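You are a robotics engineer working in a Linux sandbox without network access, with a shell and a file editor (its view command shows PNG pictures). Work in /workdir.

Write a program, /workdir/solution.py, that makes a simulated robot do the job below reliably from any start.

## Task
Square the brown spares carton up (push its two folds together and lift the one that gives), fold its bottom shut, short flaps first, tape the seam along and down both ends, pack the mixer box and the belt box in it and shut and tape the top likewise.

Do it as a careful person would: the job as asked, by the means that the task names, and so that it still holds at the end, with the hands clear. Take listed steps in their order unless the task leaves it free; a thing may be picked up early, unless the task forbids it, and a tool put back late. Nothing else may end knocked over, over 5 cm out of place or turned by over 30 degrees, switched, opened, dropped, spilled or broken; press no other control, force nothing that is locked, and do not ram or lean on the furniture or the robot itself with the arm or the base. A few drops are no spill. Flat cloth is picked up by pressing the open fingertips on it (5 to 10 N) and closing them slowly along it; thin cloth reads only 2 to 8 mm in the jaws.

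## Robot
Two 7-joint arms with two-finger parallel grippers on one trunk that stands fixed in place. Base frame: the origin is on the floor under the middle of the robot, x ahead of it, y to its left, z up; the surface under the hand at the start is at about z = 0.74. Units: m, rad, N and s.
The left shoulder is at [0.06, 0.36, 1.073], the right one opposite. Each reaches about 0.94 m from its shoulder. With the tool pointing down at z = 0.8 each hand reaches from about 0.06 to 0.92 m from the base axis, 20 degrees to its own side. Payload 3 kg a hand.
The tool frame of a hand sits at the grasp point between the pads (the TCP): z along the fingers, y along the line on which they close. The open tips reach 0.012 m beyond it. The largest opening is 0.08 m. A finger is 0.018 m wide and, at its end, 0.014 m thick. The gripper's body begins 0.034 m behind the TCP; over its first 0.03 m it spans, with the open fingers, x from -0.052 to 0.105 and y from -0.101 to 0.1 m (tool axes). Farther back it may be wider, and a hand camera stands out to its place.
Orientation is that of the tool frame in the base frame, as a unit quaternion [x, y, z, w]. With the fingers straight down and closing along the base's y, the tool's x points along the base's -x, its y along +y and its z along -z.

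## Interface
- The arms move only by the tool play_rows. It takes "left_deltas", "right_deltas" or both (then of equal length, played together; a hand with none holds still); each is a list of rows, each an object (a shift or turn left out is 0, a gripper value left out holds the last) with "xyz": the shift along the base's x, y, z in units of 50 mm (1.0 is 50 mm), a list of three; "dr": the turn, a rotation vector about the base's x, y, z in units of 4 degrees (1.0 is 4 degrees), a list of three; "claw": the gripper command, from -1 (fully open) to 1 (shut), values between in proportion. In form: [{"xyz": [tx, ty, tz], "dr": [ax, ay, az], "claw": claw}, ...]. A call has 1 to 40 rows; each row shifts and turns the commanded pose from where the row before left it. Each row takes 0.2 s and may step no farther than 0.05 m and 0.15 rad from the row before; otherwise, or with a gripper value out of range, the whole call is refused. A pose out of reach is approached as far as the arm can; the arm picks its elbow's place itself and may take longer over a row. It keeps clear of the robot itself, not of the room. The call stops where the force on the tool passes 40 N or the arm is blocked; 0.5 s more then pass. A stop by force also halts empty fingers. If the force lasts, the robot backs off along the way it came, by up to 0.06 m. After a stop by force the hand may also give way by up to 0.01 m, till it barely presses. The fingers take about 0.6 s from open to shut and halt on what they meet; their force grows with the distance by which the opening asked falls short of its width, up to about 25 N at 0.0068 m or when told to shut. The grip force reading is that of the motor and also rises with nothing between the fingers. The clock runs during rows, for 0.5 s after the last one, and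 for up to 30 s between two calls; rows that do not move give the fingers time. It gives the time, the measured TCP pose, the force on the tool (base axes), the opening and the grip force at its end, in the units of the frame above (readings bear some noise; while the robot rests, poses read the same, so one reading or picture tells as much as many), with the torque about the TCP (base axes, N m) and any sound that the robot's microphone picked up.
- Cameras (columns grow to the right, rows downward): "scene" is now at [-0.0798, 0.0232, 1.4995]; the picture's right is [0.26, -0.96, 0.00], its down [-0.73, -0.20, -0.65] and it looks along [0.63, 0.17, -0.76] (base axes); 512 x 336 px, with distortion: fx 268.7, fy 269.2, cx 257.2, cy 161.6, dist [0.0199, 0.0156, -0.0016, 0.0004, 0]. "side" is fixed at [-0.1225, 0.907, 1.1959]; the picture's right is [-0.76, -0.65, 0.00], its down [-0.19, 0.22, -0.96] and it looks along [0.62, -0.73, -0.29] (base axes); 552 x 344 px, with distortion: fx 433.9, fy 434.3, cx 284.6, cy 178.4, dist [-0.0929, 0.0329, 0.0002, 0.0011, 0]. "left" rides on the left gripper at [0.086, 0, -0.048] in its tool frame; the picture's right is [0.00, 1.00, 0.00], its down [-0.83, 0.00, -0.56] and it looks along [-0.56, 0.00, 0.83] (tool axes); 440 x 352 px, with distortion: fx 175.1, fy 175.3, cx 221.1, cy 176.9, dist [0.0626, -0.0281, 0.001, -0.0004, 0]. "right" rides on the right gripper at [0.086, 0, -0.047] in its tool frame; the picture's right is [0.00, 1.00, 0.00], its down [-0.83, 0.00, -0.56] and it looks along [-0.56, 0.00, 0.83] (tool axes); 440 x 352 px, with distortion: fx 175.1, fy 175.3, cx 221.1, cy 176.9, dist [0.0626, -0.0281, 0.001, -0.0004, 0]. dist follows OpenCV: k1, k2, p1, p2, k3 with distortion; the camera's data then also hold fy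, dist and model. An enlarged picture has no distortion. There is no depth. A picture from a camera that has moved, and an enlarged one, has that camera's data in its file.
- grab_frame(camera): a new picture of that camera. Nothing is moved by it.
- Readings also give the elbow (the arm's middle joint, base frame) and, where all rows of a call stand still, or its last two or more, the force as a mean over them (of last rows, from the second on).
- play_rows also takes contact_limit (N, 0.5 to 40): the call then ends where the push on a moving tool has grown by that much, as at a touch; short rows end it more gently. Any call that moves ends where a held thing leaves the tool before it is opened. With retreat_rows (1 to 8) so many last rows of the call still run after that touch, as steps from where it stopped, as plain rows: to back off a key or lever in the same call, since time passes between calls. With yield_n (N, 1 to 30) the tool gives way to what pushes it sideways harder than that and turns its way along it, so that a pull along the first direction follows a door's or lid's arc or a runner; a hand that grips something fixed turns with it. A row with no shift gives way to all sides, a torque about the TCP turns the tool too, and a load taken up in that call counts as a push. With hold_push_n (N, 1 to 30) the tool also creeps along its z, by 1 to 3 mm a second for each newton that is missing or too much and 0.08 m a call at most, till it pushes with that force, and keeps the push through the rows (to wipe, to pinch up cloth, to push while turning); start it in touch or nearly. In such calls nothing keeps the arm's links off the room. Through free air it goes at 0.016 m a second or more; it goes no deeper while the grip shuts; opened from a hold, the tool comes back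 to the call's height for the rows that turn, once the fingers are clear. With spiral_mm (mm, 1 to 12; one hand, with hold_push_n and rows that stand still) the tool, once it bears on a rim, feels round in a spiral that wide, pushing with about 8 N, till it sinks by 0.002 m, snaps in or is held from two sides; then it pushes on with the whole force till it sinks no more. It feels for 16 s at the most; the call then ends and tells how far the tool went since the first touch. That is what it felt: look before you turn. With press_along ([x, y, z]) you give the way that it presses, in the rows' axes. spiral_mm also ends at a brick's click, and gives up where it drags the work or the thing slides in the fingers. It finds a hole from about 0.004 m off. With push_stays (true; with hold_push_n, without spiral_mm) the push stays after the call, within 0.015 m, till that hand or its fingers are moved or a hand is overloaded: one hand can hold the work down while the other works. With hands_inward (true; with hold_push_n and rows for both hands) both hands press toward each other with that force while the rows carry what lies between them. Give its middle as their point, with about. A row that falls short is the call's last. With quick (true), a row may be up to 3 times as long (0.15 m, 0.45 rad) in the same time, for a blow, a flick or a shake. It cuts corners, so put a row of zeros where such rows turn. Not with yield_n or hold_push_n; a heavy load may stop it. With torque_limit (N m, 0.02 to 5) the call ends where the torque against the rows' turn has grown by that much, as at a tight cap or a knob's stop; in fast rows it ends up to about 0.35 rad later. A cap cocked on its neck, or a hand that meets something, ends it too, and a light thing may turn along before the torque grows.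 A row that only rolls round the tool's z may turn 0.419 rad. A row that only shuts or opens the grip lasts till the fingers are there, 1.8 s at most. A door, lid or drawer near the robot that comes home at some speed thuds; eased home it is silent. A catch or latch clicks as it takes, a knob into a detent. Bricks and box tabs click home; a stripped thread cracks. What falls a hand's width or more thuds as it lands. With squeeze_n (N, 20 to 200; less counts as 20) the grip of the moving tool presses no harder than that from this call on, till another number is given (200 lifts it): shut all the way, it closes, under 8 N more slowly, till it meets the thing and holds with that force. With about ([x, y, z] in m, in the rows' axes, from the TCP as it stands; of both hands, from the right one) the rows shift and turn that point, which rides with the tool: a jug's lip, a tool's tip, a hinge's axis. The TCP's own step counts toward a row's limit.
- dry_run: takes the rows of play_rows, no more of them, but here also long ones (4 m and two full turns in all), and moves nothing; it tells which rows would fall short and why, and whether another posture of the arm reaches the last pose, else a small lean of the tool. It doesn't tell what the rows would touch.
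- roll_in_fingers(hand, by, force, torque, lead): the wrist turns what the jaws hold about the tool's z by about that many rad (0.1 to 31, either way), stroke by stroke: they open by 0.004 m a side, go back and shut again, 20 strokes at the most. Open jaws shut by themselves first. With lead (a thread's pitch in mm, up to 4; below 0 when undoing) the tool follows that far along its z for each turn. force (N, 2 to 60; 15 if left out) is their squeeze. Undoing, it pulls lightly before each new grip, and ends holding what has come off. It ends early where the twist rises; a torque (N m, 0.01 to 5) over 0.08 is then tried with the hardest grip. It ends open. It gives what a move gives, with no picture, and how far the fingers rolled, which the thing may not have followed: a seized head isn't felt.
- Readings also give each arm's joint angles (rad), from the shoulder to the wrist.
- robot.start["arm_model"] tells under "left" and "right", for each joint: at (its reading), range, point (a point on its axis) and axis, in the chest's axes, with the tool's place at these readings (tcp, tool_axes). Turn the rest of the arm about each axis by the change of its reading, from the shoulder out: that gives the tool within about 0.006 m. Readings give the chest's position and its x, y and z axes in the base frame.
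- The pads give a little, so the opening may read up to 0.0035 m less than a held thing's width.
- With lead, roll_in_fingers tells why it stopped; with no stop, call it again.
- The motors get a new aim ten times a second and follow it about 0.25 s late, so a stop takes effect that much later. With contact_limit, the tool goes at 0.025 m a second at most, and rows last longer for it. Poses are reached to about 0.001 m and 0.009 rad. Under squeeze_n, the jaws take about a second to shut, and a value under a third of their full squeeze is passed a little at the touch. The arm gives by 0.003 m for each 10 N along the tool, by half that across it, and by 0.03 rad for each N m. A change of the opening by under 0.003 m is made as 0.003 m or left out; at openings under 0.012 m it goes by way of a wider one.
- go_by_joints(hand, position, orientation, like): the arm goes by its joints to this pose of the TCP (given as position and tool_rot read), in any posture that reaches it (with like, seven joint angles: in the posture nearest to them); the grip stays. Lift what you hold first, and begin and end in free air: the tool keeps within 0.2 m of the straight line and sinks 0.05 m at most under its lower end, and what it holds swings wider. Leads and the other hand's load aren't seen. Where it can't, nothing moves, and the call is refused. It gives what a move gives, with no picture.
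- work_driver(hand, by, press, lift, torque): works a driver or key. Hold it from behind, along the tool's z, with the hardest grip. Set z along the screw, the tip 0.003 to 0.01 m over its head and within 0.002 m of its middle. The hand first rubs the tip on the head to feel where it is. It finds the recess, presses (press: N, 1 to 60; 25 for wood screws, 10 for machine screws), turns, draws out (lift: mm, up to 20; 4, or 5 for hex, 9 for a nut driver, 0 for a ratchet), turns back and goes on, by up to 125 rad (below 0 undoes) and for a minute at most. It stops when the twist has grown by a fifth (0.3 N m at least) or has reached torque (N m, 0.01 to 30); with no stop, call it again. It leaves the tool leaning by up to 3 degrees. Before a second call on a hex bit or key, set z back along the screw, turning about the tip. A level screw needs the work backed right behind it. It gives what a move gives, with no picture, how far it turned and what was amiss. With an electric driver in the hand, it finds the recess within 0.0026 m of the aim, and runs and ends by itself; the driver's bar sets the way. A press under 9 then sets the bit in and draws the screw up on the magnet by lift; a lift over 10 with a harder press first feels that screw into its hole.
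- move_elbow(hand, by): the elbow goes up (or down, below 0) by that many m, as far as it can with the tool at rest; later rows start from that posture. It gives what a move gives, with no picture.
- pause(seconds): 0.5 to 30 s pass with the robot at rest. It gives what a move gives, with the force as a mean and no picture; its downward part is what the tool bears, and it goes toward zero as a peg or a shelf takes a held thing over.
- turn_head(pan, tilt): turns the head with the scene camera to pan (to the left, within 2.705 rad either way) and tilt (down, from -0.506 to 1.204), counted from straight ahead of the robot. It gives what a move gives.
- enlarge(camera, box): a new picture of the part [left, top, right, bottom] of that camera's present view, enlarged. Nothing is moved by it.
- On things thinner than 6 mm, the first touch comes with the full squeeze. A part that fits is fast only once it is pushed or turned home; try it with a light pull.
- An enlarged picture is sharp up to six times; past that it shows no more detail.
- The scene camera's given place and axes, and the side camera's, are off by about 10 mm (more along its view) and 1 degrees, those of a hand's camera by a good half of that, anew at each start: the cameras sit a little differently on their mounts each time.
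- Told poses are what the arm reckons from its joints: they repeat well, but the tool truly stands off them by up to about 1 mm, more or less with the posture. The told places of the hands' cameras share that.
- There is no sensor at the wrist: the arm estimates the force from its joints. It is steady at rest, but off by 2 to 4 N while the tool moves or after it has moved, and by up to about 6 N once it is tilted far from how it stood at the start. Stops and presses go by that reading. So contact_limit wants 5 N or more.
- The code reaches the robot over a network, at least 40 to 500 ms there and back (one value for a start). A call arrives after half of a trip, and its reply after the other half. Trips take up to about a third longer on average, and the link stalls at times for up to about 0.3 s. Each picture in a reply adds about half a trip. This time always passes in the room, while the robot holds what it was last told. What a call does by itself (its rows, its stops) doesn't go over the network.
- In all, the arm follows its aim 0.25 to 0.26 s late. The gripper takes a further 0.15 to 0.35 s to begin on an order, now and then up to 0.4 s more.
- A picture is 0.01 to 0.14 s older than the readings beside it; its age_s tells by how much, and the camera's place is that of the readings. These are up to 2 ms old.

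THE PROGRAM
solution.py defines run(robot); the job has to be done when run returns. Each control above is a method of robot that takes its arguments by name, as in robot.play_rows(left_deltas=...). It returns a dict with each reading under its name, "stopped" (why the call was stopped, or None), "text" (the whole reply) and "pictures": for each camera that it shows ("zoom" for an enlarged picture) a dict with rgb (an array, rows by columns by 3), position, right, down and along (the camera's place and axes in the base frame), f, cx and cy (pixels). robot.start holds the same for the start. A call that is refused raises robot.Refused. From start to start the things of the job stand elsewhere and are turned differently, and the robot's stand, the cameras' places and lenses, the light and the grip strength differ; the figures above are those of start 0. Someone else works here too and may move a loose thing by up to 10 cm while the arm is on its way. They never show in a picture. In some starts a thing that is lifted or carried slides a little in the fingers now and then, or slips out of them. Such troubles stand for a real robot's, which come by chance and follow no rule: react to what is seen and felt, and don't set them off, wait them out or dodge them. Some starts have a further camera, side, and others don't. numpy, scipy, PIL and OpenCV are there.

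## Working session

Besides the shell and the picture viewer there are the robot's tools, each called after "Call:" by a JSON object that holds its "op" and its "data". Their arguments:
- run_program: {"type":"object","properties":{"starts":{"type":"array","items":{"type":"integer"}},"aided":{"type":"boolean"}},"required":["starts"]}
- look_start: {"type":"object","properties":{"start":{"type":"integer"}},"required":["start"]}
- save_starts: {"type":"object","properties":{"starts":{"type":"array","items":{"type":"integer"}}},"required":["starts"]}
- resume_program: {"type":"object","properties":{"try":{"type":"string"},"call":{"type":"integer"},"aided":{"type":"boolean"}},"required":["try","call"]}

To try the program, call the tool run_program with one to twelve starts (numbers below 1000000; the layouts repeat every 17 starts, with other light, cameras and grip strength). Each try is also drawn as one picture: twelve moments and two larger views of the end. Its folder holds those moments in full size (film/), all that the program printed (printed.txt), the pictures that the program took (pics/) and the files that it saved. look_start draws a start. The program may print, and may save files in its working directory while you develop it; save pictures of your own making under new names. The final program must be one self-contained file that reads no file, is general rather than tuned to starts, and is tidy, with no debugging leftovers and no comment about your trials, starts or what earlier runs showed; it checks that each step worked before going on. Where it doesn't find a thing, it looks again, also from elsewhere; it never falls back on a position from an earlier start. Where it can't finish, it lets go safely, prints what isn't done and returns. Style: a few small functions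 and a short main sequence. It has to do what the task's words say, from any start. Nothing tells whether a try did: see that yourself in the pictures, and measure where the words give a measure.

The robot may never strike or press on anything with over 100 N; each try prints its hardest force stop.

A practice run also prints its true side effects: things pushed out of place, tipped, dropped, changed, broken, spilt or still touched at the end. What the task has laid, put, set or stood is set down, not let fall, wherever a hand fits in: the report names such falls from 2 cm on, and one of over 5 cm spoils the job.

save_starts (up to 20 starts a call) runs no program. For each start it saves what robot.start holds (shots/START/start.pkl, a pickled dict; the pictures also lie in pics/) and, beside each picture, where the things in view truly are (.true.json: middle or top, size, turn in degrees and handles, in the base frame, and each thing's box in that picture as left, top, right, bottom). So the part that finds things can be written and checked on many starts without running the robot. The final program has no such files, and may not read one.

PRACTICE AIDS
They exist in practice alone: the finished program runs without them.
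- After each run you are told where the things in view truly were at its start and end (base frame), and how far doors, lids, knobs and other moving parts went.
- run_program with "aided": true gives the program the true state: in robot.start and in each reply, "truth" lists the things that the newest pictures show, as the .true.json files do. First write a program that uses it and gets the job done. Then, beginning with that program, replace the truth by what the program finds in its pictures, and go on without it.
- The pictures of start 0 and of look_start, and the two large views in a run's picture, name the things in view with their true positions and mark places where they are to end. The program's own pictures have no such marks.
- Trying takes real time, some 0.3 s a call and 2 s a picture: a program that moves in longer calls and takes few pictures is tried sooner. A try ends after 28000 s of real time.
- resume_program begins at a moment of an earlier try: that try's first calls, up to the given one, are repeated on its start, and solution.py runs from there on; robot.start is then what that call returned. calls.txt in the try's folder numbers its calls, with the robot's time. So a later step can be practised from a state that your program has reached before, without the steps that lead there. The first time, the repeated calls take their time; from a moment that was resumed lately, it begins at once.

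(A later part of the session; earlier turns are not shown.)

View /workdir/pics/m.png

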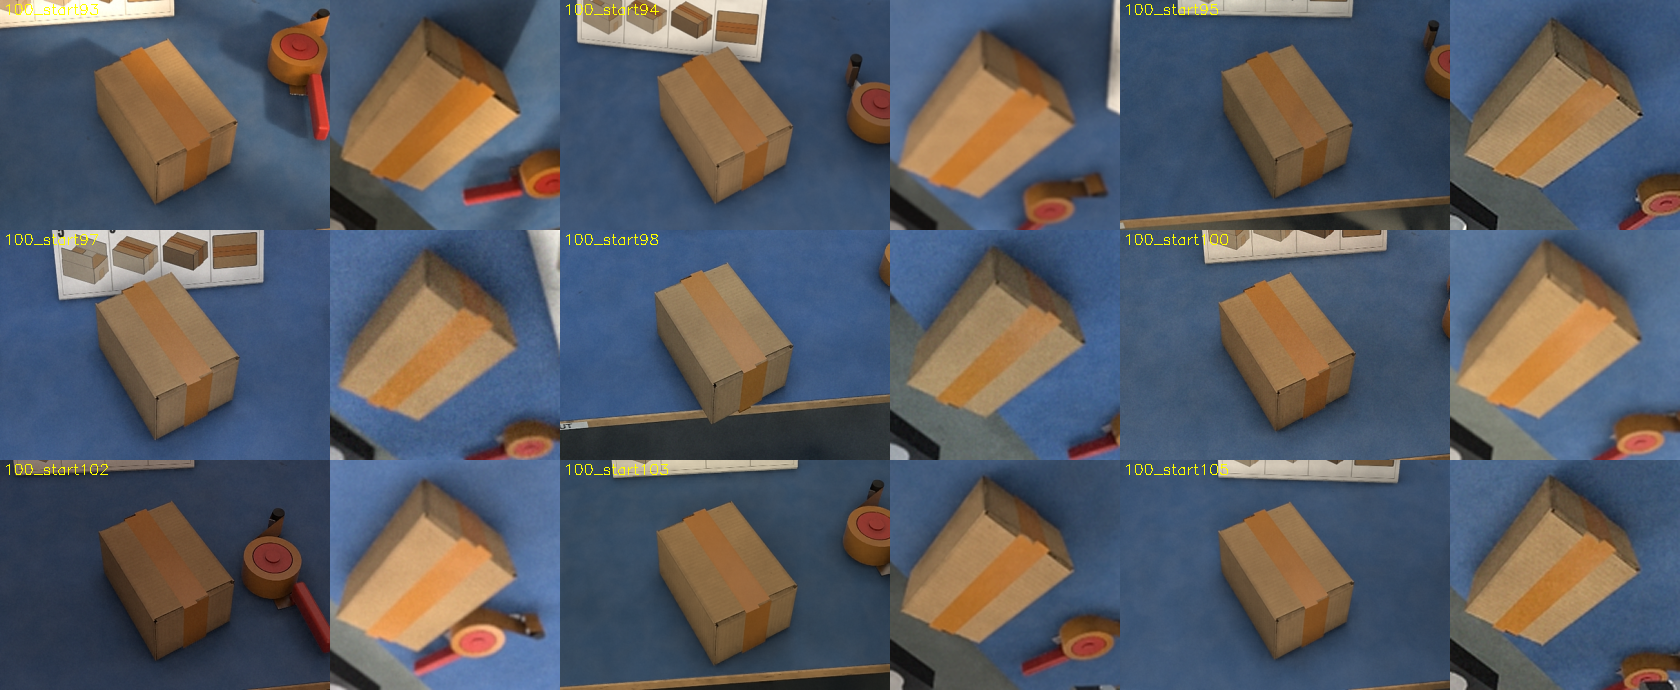

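View /workdir/runs/100_start104/film.png

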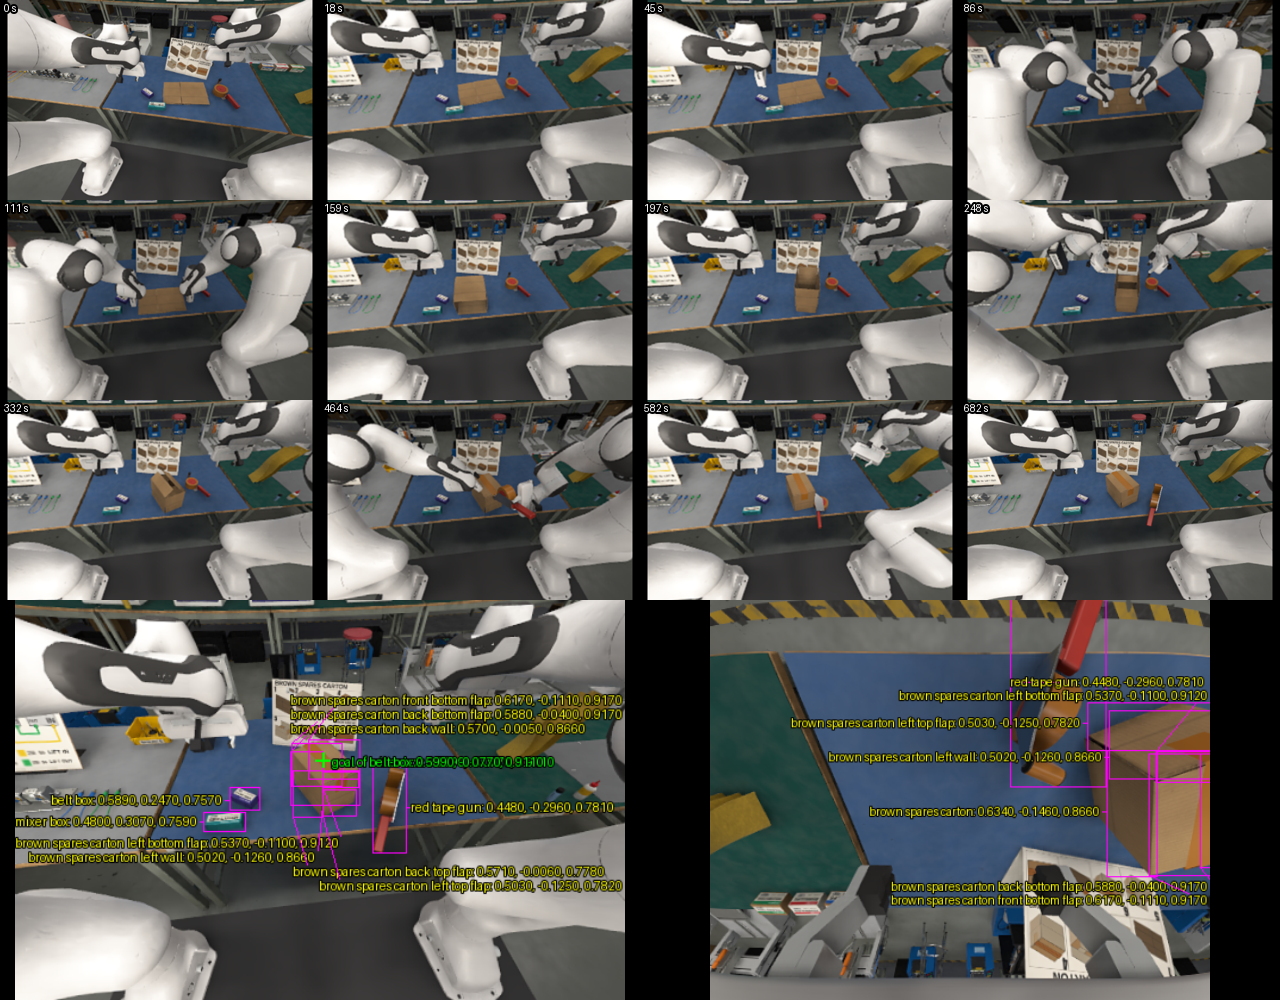

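```bash
cd /workdir && cmp solution.py old/100/solution.py && echo same && wc -l solution.py && python3 -m py_compile solution.py && echo compiles && grep -nE "open\(|pickle|\.json|truth|imwrite|\.save\(|np\.load|TODO|DEBUG|debug" solution.py; grep -niE "#.*(start [0-9]|trial|earlier run|batch|tried)" solution.py; grep -nE "^(import|from) " solution.py; ls; ls -dt */ | head
```

```text
same
1072 solution.py
compiles
5:from collections import namedtuple
6:from functools import partial
7:from itertools import islice
9:import cv2
10:import numpy as np
11:from scipy.optimize import least_squares
12:from scipy.spatial.transform import Rotation
13:from scipy.stats import siegelslopes
__pycache__
aid.py
chroma.py
core.py
ends.py
eyes.py
fix101.txt
fliptest.txt
gl.sh
guntest.py
hoisttest.py
htest.py
kin.py
last.sh
layouts.py
lg.sh
lib0.py
lietest.py
lt.sh
main.py
marks.sh
mk.sh
mont.py
off.py
old
picktest.py
pics
post.py
reach.py
rs.sh
runs
shots
skills.py
sm.sh
solution.py
start0
sub.py
t.py
t2.py
tails.py
tapetest.txt
tl.sh
tp.sh
tt.sh
tw.sh
vis.py
vtest.py
vtest2.py
walltest.txt
walltest2.txt
walltest3.txt
__pycache__/
runs/
old/
pics/
shots/
start0/
```

```bash
cd /workdir; grep -nE "^(def|class) |^    def " solution.py | wc -l; tail -120 solution.py
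```

```text
131
    worker.move(left=[shift(0, y) @ left @ shift(z=-0.07) @ turn(Z, -gun.rolled * k) for y, k in ((0, 1), (0.15, 0.5))] + [PARK["left"]])
    worker.let_go()


def settle_gun(worker):
    """Sees to it that the gun lies as it lay when it was taken. Returns its pose."""
    for _ in range(4):
        seen = worker.find_gun()
        home = worker.places.get("gun", seen.pose)
        moved, turned = distance(seen.pose @ GUN.hold, home @ GUN.hold), abs(wrap(yaw_of(seen.pose) - yaw_of(home)))
        if seen.thing is not GUN:
            turn_gun_over(worker, seen.thing, seen.pose, home)
        elif moved > 0.025 or turned > 12:
            carry(worker, "right", GUN, seen.pose, home, GUN.hold, GUN.width, lift=0.047 if moved < 0.1 and turned < 30 else 0.235)
        else:
            return seen.pose
    raise Trouble("the gun does not stay in its place")


def tape_seam(worker, carton, rim):
    """Sets the carton where the right arm can follow its seam, and tapes it."""
    x, y = worker.places["carton"][:2, 3]
    goal = spot(min(0.555, x + 0.05), y, np.interp(x, [0.46, 0.505], [26, 22]))
    if distance(carton.pose, goal) > 0.015 or abs(yaw_of(carton.pose) - yaw_of(goal)) > 4:
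        shunt(worker, carton, rim, goal)
        carton = worker.find_carton(standing(rim, 88, 65, play=35))
    pose = pick(worker, "right", GUN, settle_gun(worker), GUN.hold, GUN.width)
    worker.way_back["right"] = hoist(worker, GUN, worker.places.setdefault("gun", pose))[::-1]
    roller, line, way = Roller(worker, carton.pose @ shift(z=rim + CARD)), handle_line(worker), hoist(worker, GUN, pose)
    worker.move(right=way + [shift(z=rim + 0.08) @ way[-1]], step=0.02, swing=0.08)
    roller.go((0.05, 0.1, 0), step=0.02, swing=0.08, settle=2)
    roller.sag, roller.slide = handle_line(worker) - line
    if abs(roller.sag) > 8 or abs(roller.slide) > 0.008:
        raise Trouble("the gun has slid in the fingers")
    worker.confirm(carton.thing, carton.pose)
    try:
        run_tape(worker, roller)
    finally:
        roller.leave()
    worker.let_go()



# The job

# A mark is (cameras, part of the carton, paint, least share). A step in one go is done anew after any trouble.
Step = namedtuple("Step", "name action result marks in_one_go", defaults=[(), False])


def persist(worker, action, *arguments):
    """Gives an action three tries."""
    for tries_left in (2, 1, 0):
        try:
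            return action(worker, *arguments)
        except Trouble as trouble:
            print("Trouble:", trouble)
            worker.let_go()
            if not tries_left:
                raise


def achieve(worker, carton, step):
    """Does the step till the carton is seen to be as it should."""
    for _ in range(10):
        either, counts = (step.result, carton.thing), True
        try:
            step.action(worker, carton)
            worker.park()
        except Trouble as trouble:
            print("Trouble:", trouble)
            worker.let_go()
            either, counts = either if step.marks else either[::-1], not step.in_one_go
        carton = persist(worker, Worker.find_carton, *either)
        if counts and carton.thing is step.result and all(showing(carton, *mark) > share for *mark, share in step.marks):
            return carton
    raise Trouble("it keeps failing")


def shutting(end, rim, long):
    """The steps that shut one end, its long flaps standing at the angle `long`."""
    strip, top = both_ways(0.01), rim + CARD
    tape = [(["scene", *HANDS], block(both_ways(END - 0.01), strip, [top]), "tape", 0.8),
            (["scene"], block([-END], strip, [top - 0.036, top - 0.022]), "tape", 0.6),
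            (["left"], block([END], strip, [top - 0.04, top - 0.028]), "tape", 0.5)]
    return [Step("fold the %s's short flaps" % end, partial(fold_short_flaps, rim=rim), standing(rim, 88, long)),
            Step("fold the %s's long flaps" % end, partial(fold_long_flaps, rim=rim), standing(rim, 88, 50)),
            Step("tape the " + end, partial(tape_seam, rim=rim), standing(rim, 90, 90), tape, in_one_go=True)]


def packing(thing, floor):
    mark = HANDS, thing.corners @ (shift(z=floor) @ turn(Z, 90)).T, thing.paints[0], 0.05
    return Step("pack the " + thing.name, partial(pack, thing=thing, floor=floor), standing(UPRIGHT, 0, -58), [mark])


def steps():
    return [Step("square the carton up", square_up, TUBE),
            Step("stand it bottom up", partial(swing_up, yaw=-10, lean=0), standing(UPSIDE_DOWN, 0, 0)),
            *shutting("bottom", UPSIDE_DOWN, 0),
            Step("lay it on its end", lay_on_end, ON_END),
            Step("stand it upright", partial(swing_up, yaw=-100, lean=20), standing(UPRIGHT, 0, 0)),
            Step("spread the long flaps", spread_long_flaps, standing(UPRIGHT, 0, -58)),
            packing(MIXER, 2 * CARD),
            packing(BELT, 2 * CARD + MIXER.size[2]),
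            *shutting("top", UPRIGHT, -58)]


def run(robot):
    worker, left = Worker(robot), steps()
    try:
        carton = persist(worker, make_room)
        while left:
            carton = achieve(worker, carton, left[0])
            if "gun" in worker.places:
                persist(worker, settle_gun)
                del worker.places["gun"]
            left.pop(0)
        print("The carton is packed, shut and taped.")
    except Trouble as trouble:
        worker.let_go()
        print("Not done (%s): %s." % (trouble, "; ".join(step.name for step in left)))
```

```bash
cd /workdir && ls runs | tail -12; d=$(ls -d runs/100*97); echo $d; ls $d $d/film; cat $d/printed.txt; grep -niE "stop|force" $d/calls.txt | head -10; head -50 $d/calls.txt | cut -c1-200
```

```text
098_start52
099_start52
100_start100
100_start102
100_start103
100_start104
100_start105
100_start93
100_start94
100_start95
100_start97
100_start98
runs/100_start97
runs/100_start97:
calls.txt
film
film.png
pics
printed.txt
solution.py

runs/100_start97/film:
00_0s.png
01_27s.png
02_71s.png
03_110s.png
04_165s.png
05_258s.png
06_337s.png
07_475s.png
08_652s.png
09_808s.png
10_946s.png
11_1081s.png
Trouble: stopped in row 12 (right hand): the force on the tool passed its limit at 40 N (the readings are from after the stop); the commanded pose is now the measured one
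Trouble: stopped in row 4 (left hand): the held thing left the tool; the commanded pose is now the measured one
Trouble: stopped in row 10 (left hand): the held thing left the tool; the commanded pose is now the measured one
The carton is packed, shut and taped.
1 2.3 s play_rows
2 3.5 s go_by_joints
3 4.8 s go_by_joints
4 6.2 s turn_head
5 6.5 s grab_frame
6 7.0 s enlarge
7 7.9 s enlarge
8 11.8 s play_rows
9 12.1 s enlarge
10 12.6 s enlarge
11 16.0 s play_rows
12 16.3 s enlarge
13 16.8 s enlarge
14 20.6 s play_rows
15 22.0 s go_by_joints
16 22.3 s enlarge
17 23.9 s enlarge
18 24.8 s enlarge
19 25.3 s enlarge
20 26.1 s enlarge
21 27.1 s enlarge
22 27.6 s enlarge
23 28.5 s enlarge
24 29.0 s enlarge
25 29.5 s enlarge
26 30.4 s enlarge
27 31.0 s enlarge
28 34.8 s play_rows
29 35.2 s enlarge
30 39.4 s play_rows
31 41.5 s play_rows
32 46.4 s play_rows
33 49.2 s play_rows
34 50.6 s play_rows
35 56.2 s play_rows
36 57.8 s go_by_joints
37 58.1 s enlarge
38 59.0 s enlarge
39 59.5 s enlarge
40 64.2 s play_rows
41 64.6 s enlarge
42 68.6 s play_rows
43 70.7 s play_rows
44 75.6 s play_rows
45 78.5 s play_rows
46 79.9 s play_rows
47 85.3 s play_rows
48 86.9 s go_by_joints
49 90.8 s play_rows
50 91.1 s enlarge
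```

```bash
cd /workdir && cat core.py
```

```text
"""Squares up a flat carton, shuts and tapes its bottom, packs two boxes in it, and shuts and tapes its top.

Lengths are in metres and angles in degrees. Poses are 4 x 4 matrices in the base frame.
"""
from collections import namedtuple
from functools import partial
from itertools import islice

import cv2
import numpy as np
from scipy.optimize import least_squares
from scipy.spatial.transform import Rotation
from scipy.stats import siegelslopes

X, Y, Z = np.eye(3)
HANDS = ("left", "right")
TABLE = 0.74
LENGTH, WIDTH, WALL, FLAP, CARD = 0.22, 0.15, 0.102, 0.075, 0.003
END = LENGTH / 2 + CARD
UPSIDE_DOWN, UPRIGHT = 0.176, 0.102     # height of the standing carton's rim


class Trouble(Exception):
    """A step did not work."""


# Geometry

def cs(angle):
    return np.cos(np.radians(angle)), np.sin(np.radians(angle))


def wrap(angle, period=360):
    return (angle + period / 2) % period - period / 2


def shift(x=0.0, y=0.0, z=0.0):
    T = np.eye(4)
    T[:3, 3] = x, y, z
    return T


def turn(axis, angle):
    T = np.eye(4)
    T[:3, :3] = Rotation.from_rotvec(np.radians(angle) * axis).as_matrix()
    return T


def spot(x, y, yaw):
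    """A frame on the table top."""
    return shift(x, y, TABLE) @ turn(Z, yaw)


def yaw_of(T):
    return np.degrees(np.arctan2(T[1, 0], T[0, 0]))


def facing(T, yaw):
    """The frame or its half turn, whichever is nearer to this yaw."""
    return T @ turn(Z, 180 * (abs(wrap(yaw_of(T) - yaw)) > 90))


def raised(T, height):
    """The pose moved straight up to at least this height over the table."""
    return shift(z=max(0, TABLE + height - T[2, 3])) @ T


def tips(x, y, z, camera, lean=0.0):
    """The tool pointing down with its fingertips at x, y, z, its camera on the bearing
    `camera`, and leaning toward the camera by `lean`."""
    return shift(x, y, z) @ turn(Z, camera) @ turn(Y, lean) @ turn(X, 180) @ shift(z=-0.012)


def step_between(A, B):
    return B[:3, 3] - A[:3, 3], Rotation.from_matrix(B[:3, :3] @ A[:3, :3].T).as_rotvec()


def distance(A, B):
    return np.linalg.norm(B[:3, 3] - A[:3, 3])


def way_between(A, B):
    """Frames on the table that lead from A to B."""
    d, r = step_between(A, B)
    return [shift(*(k * d)) @ A @ turn(Z, k * np.degrees(r[2])) for k in np.linspace(0, 1, 9)[1:]]


# Moving

PARK = {"left": tips(0.5, 0.24, 1.08, 180), "right": tips(0.5, -0.44, 1.08, 180)}
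POSTURE = {"left": [0.39, -0.29, -0.12, 2.33, -0.04, 1.1, 0.3], "right": [-0.24, -0.32, 0.06, 2.36, 0.02, 1.1, -0.2]}


class Arms:
    """Moves the hands through absolute poses, and knows the way back for what each holds."""

    def __init__(self, robot):
        self.robot, self.now, self.sounds, self.way_back = robot, dict(robot.start), "", {}
        self.aim = {hand: self.pose(hand) for hand in HANDS}

    def call(self, control, **arguments):
        try:
            reply = getattr(self.robot, control)(**arguments)
        except self.robot.Refused as refusal:
            raise Trouble(str(refusal))
        self.now.update(reply)
        self.sounds += str(reply.get("heard") or "")
        return reply

    def pose(self, hand):
        T = shift(*self.now[hand + "_position"])
        T[:3, :3] = Rotation.from_quat(self.now[hand + "_tool_rot"]).as_matrix()
        return T

    def rows(self, paths, step, swing):
        rows = {hand: [] for hand in paths}
        for i in range(max(map(len, paths.values()))):
            goals = {hand: path[min(i, len(path) - 1)] for hand, path in paths.items()}
            steps = {hand: step_between(self.aim[hand], goal) for hand, goal in goals.items()}
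            n = 1 + int(max(max(np.linalg.norm(d) / step, np.linalg.norm(r) / swing) for d, r in steps.values()))
            for hand, (d, r) in steps.items():
                rows[hand] += [{"xyz": list(d / n / 0.05), "dr": list(np.degrees(r) / n / 4)} for _ in range(n)]
            self.aim.update(goals)
        return rows

    def move(self, step=0.04, swing=0.13, gap=None, settle=0, touch=None, **paths):
        """Takes each hand named through its poses. With `touch` it may end early, at that force."""
        rows = self.rows(paths, step, swing)
        for played in rows.values():
            played += [{"xyz": [0, 0, 0]} for _ in range(settle)]
            if gap is not None:
                played[0]["claw"] = 1 - gap / 0.04
        for i in range(0, len(played), 40):
            part = {hand + "_deltas": rows[hand][i:i + 40] for hand in rows}
            reply = self.call("play_rows", **part, **({"contact_limit": touch} if touch else {}))
            if reply["stopped"]:
                break
        off = max(distance(self.aim[hand], self.pose(hand)) for hand in rows)
        if reply["stopped"] or off > (0.004 if "short" in reply["text"] else 0.02):
            self.aim.update({hand: self.pose(hand) for hand in rows})
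            if not (touch and reply["stopped"]):
                raise Trouble(reply["stopped"] or "a pose was out of reach")

    def both(self, frames, path, **options):
        """The left hand follows the path, the right one its image half a turn about the frame's z."""
        frames = np.reshape(frames, (-1, 4, 4))
        self.move(left=[F @ T for F in frames for T in path], right=[F @ turn(Z, 180) @ T for F in frames for T in path], **options)

    def jaws(self, hand, gap):
        self.call("play_rows", **{hand + "_deltas": [{"claw": 1 - gap / 0.04}]})

    def holds(self, hand):
        return hand in self.way_back and self.now[hand + "_finger_gap"] > 0.001

    def grip(self, hand, width):
        self.jaws(hand, 0)
        if not max(0.001, width - 0.005) < self.now[hand + "_finger_gap"] < width + 0.003:
            raise Trouble("the grip missed")
        self.way_back[hand] = [self.aim[hand]]

    def release(self, hand, gap=0.075):
        self.jaws(hand, gap)
        self.way_back.pop(hand, None)

    def set_down(self, hand, goal, gap=0.075):
        """Lowers what the hand holds till it stands, and lets go of it."""
        self.move(touch=7, **{hand: [shift(z=-0.003) @ goal]})
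        if distance(self.pose(hand), goal) > 0.03 and self.holds(hand):
            raise Trouble("something is in the way of setting down")
        self.release(hand, gap)

    def put_back(self, hand):
        high, way = raised(self.aim[hand], 0.26), self.way_back[hand]
        self.move(**{hand: [high, raised(way[0], high[2, 3] - TABLE)] + [shift(z=0.04) @ T for T in way]})
        self.set_down(hand, way[-1])

    def attempt(self, action, *arguments, **options):
        """Does what can be done of an action that nothing depends on."""
        try:
            action(*arguments, **options)
        except Trouble as trouble:
            print("Cut short:", trouble)

    def withdraw(self, hand):
        """Draws a low hand back along its fingers and up."""
        if self.aim[hand][2, 3] < TABLE + 0.29:
            back = self.aim[hand] @ shift(z=-0.08)
            self.attempt(self.move, step=0.025, **{hand: [back, raised(back, 0.32)]})

    def park(self):
        """Takes the arms out of the way, into their usual posture: elbows up and out."""
        self.attempt(self.move, settle=2, **{hand: [raised(self.aim[hand], 0.32), PARK[hand]] for hand in HANDS})
        for hand in HANDS:
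            if self.aim[hand][2, 3] < TABLE + 0.28:
                raise Trouble("the %s arm is stuck" % hand)
            if np.abs(np.subtract(self.now[hand + "_joint angles"], POSTURE[hand])).max() > 0.1:
                self.call("go_by_joints", hand=hand, position=list(PARK[hand][:3, 3]), orientation=[0, 1, 0, 0], like=POSTURE[hand])
                self.aim[hand] = PARK[hand]
            if distance(self.aim[hand], self.pose(hand)) > 0.0015:
                self.aim[hand] = self.pose(hand)

    def let_go(self):
        """Returns what is held to where it was, and draws the hands back."""
        for hand in sorted(HANDS, key=self.holds):
            self.aim[hand] = self.pose(hand)
            if self.holds(hand):
                self.attempt(self.put_back, hand)
            self.release(hand)
            self.withdraw(hand)
        self.attempt(self.park)
```

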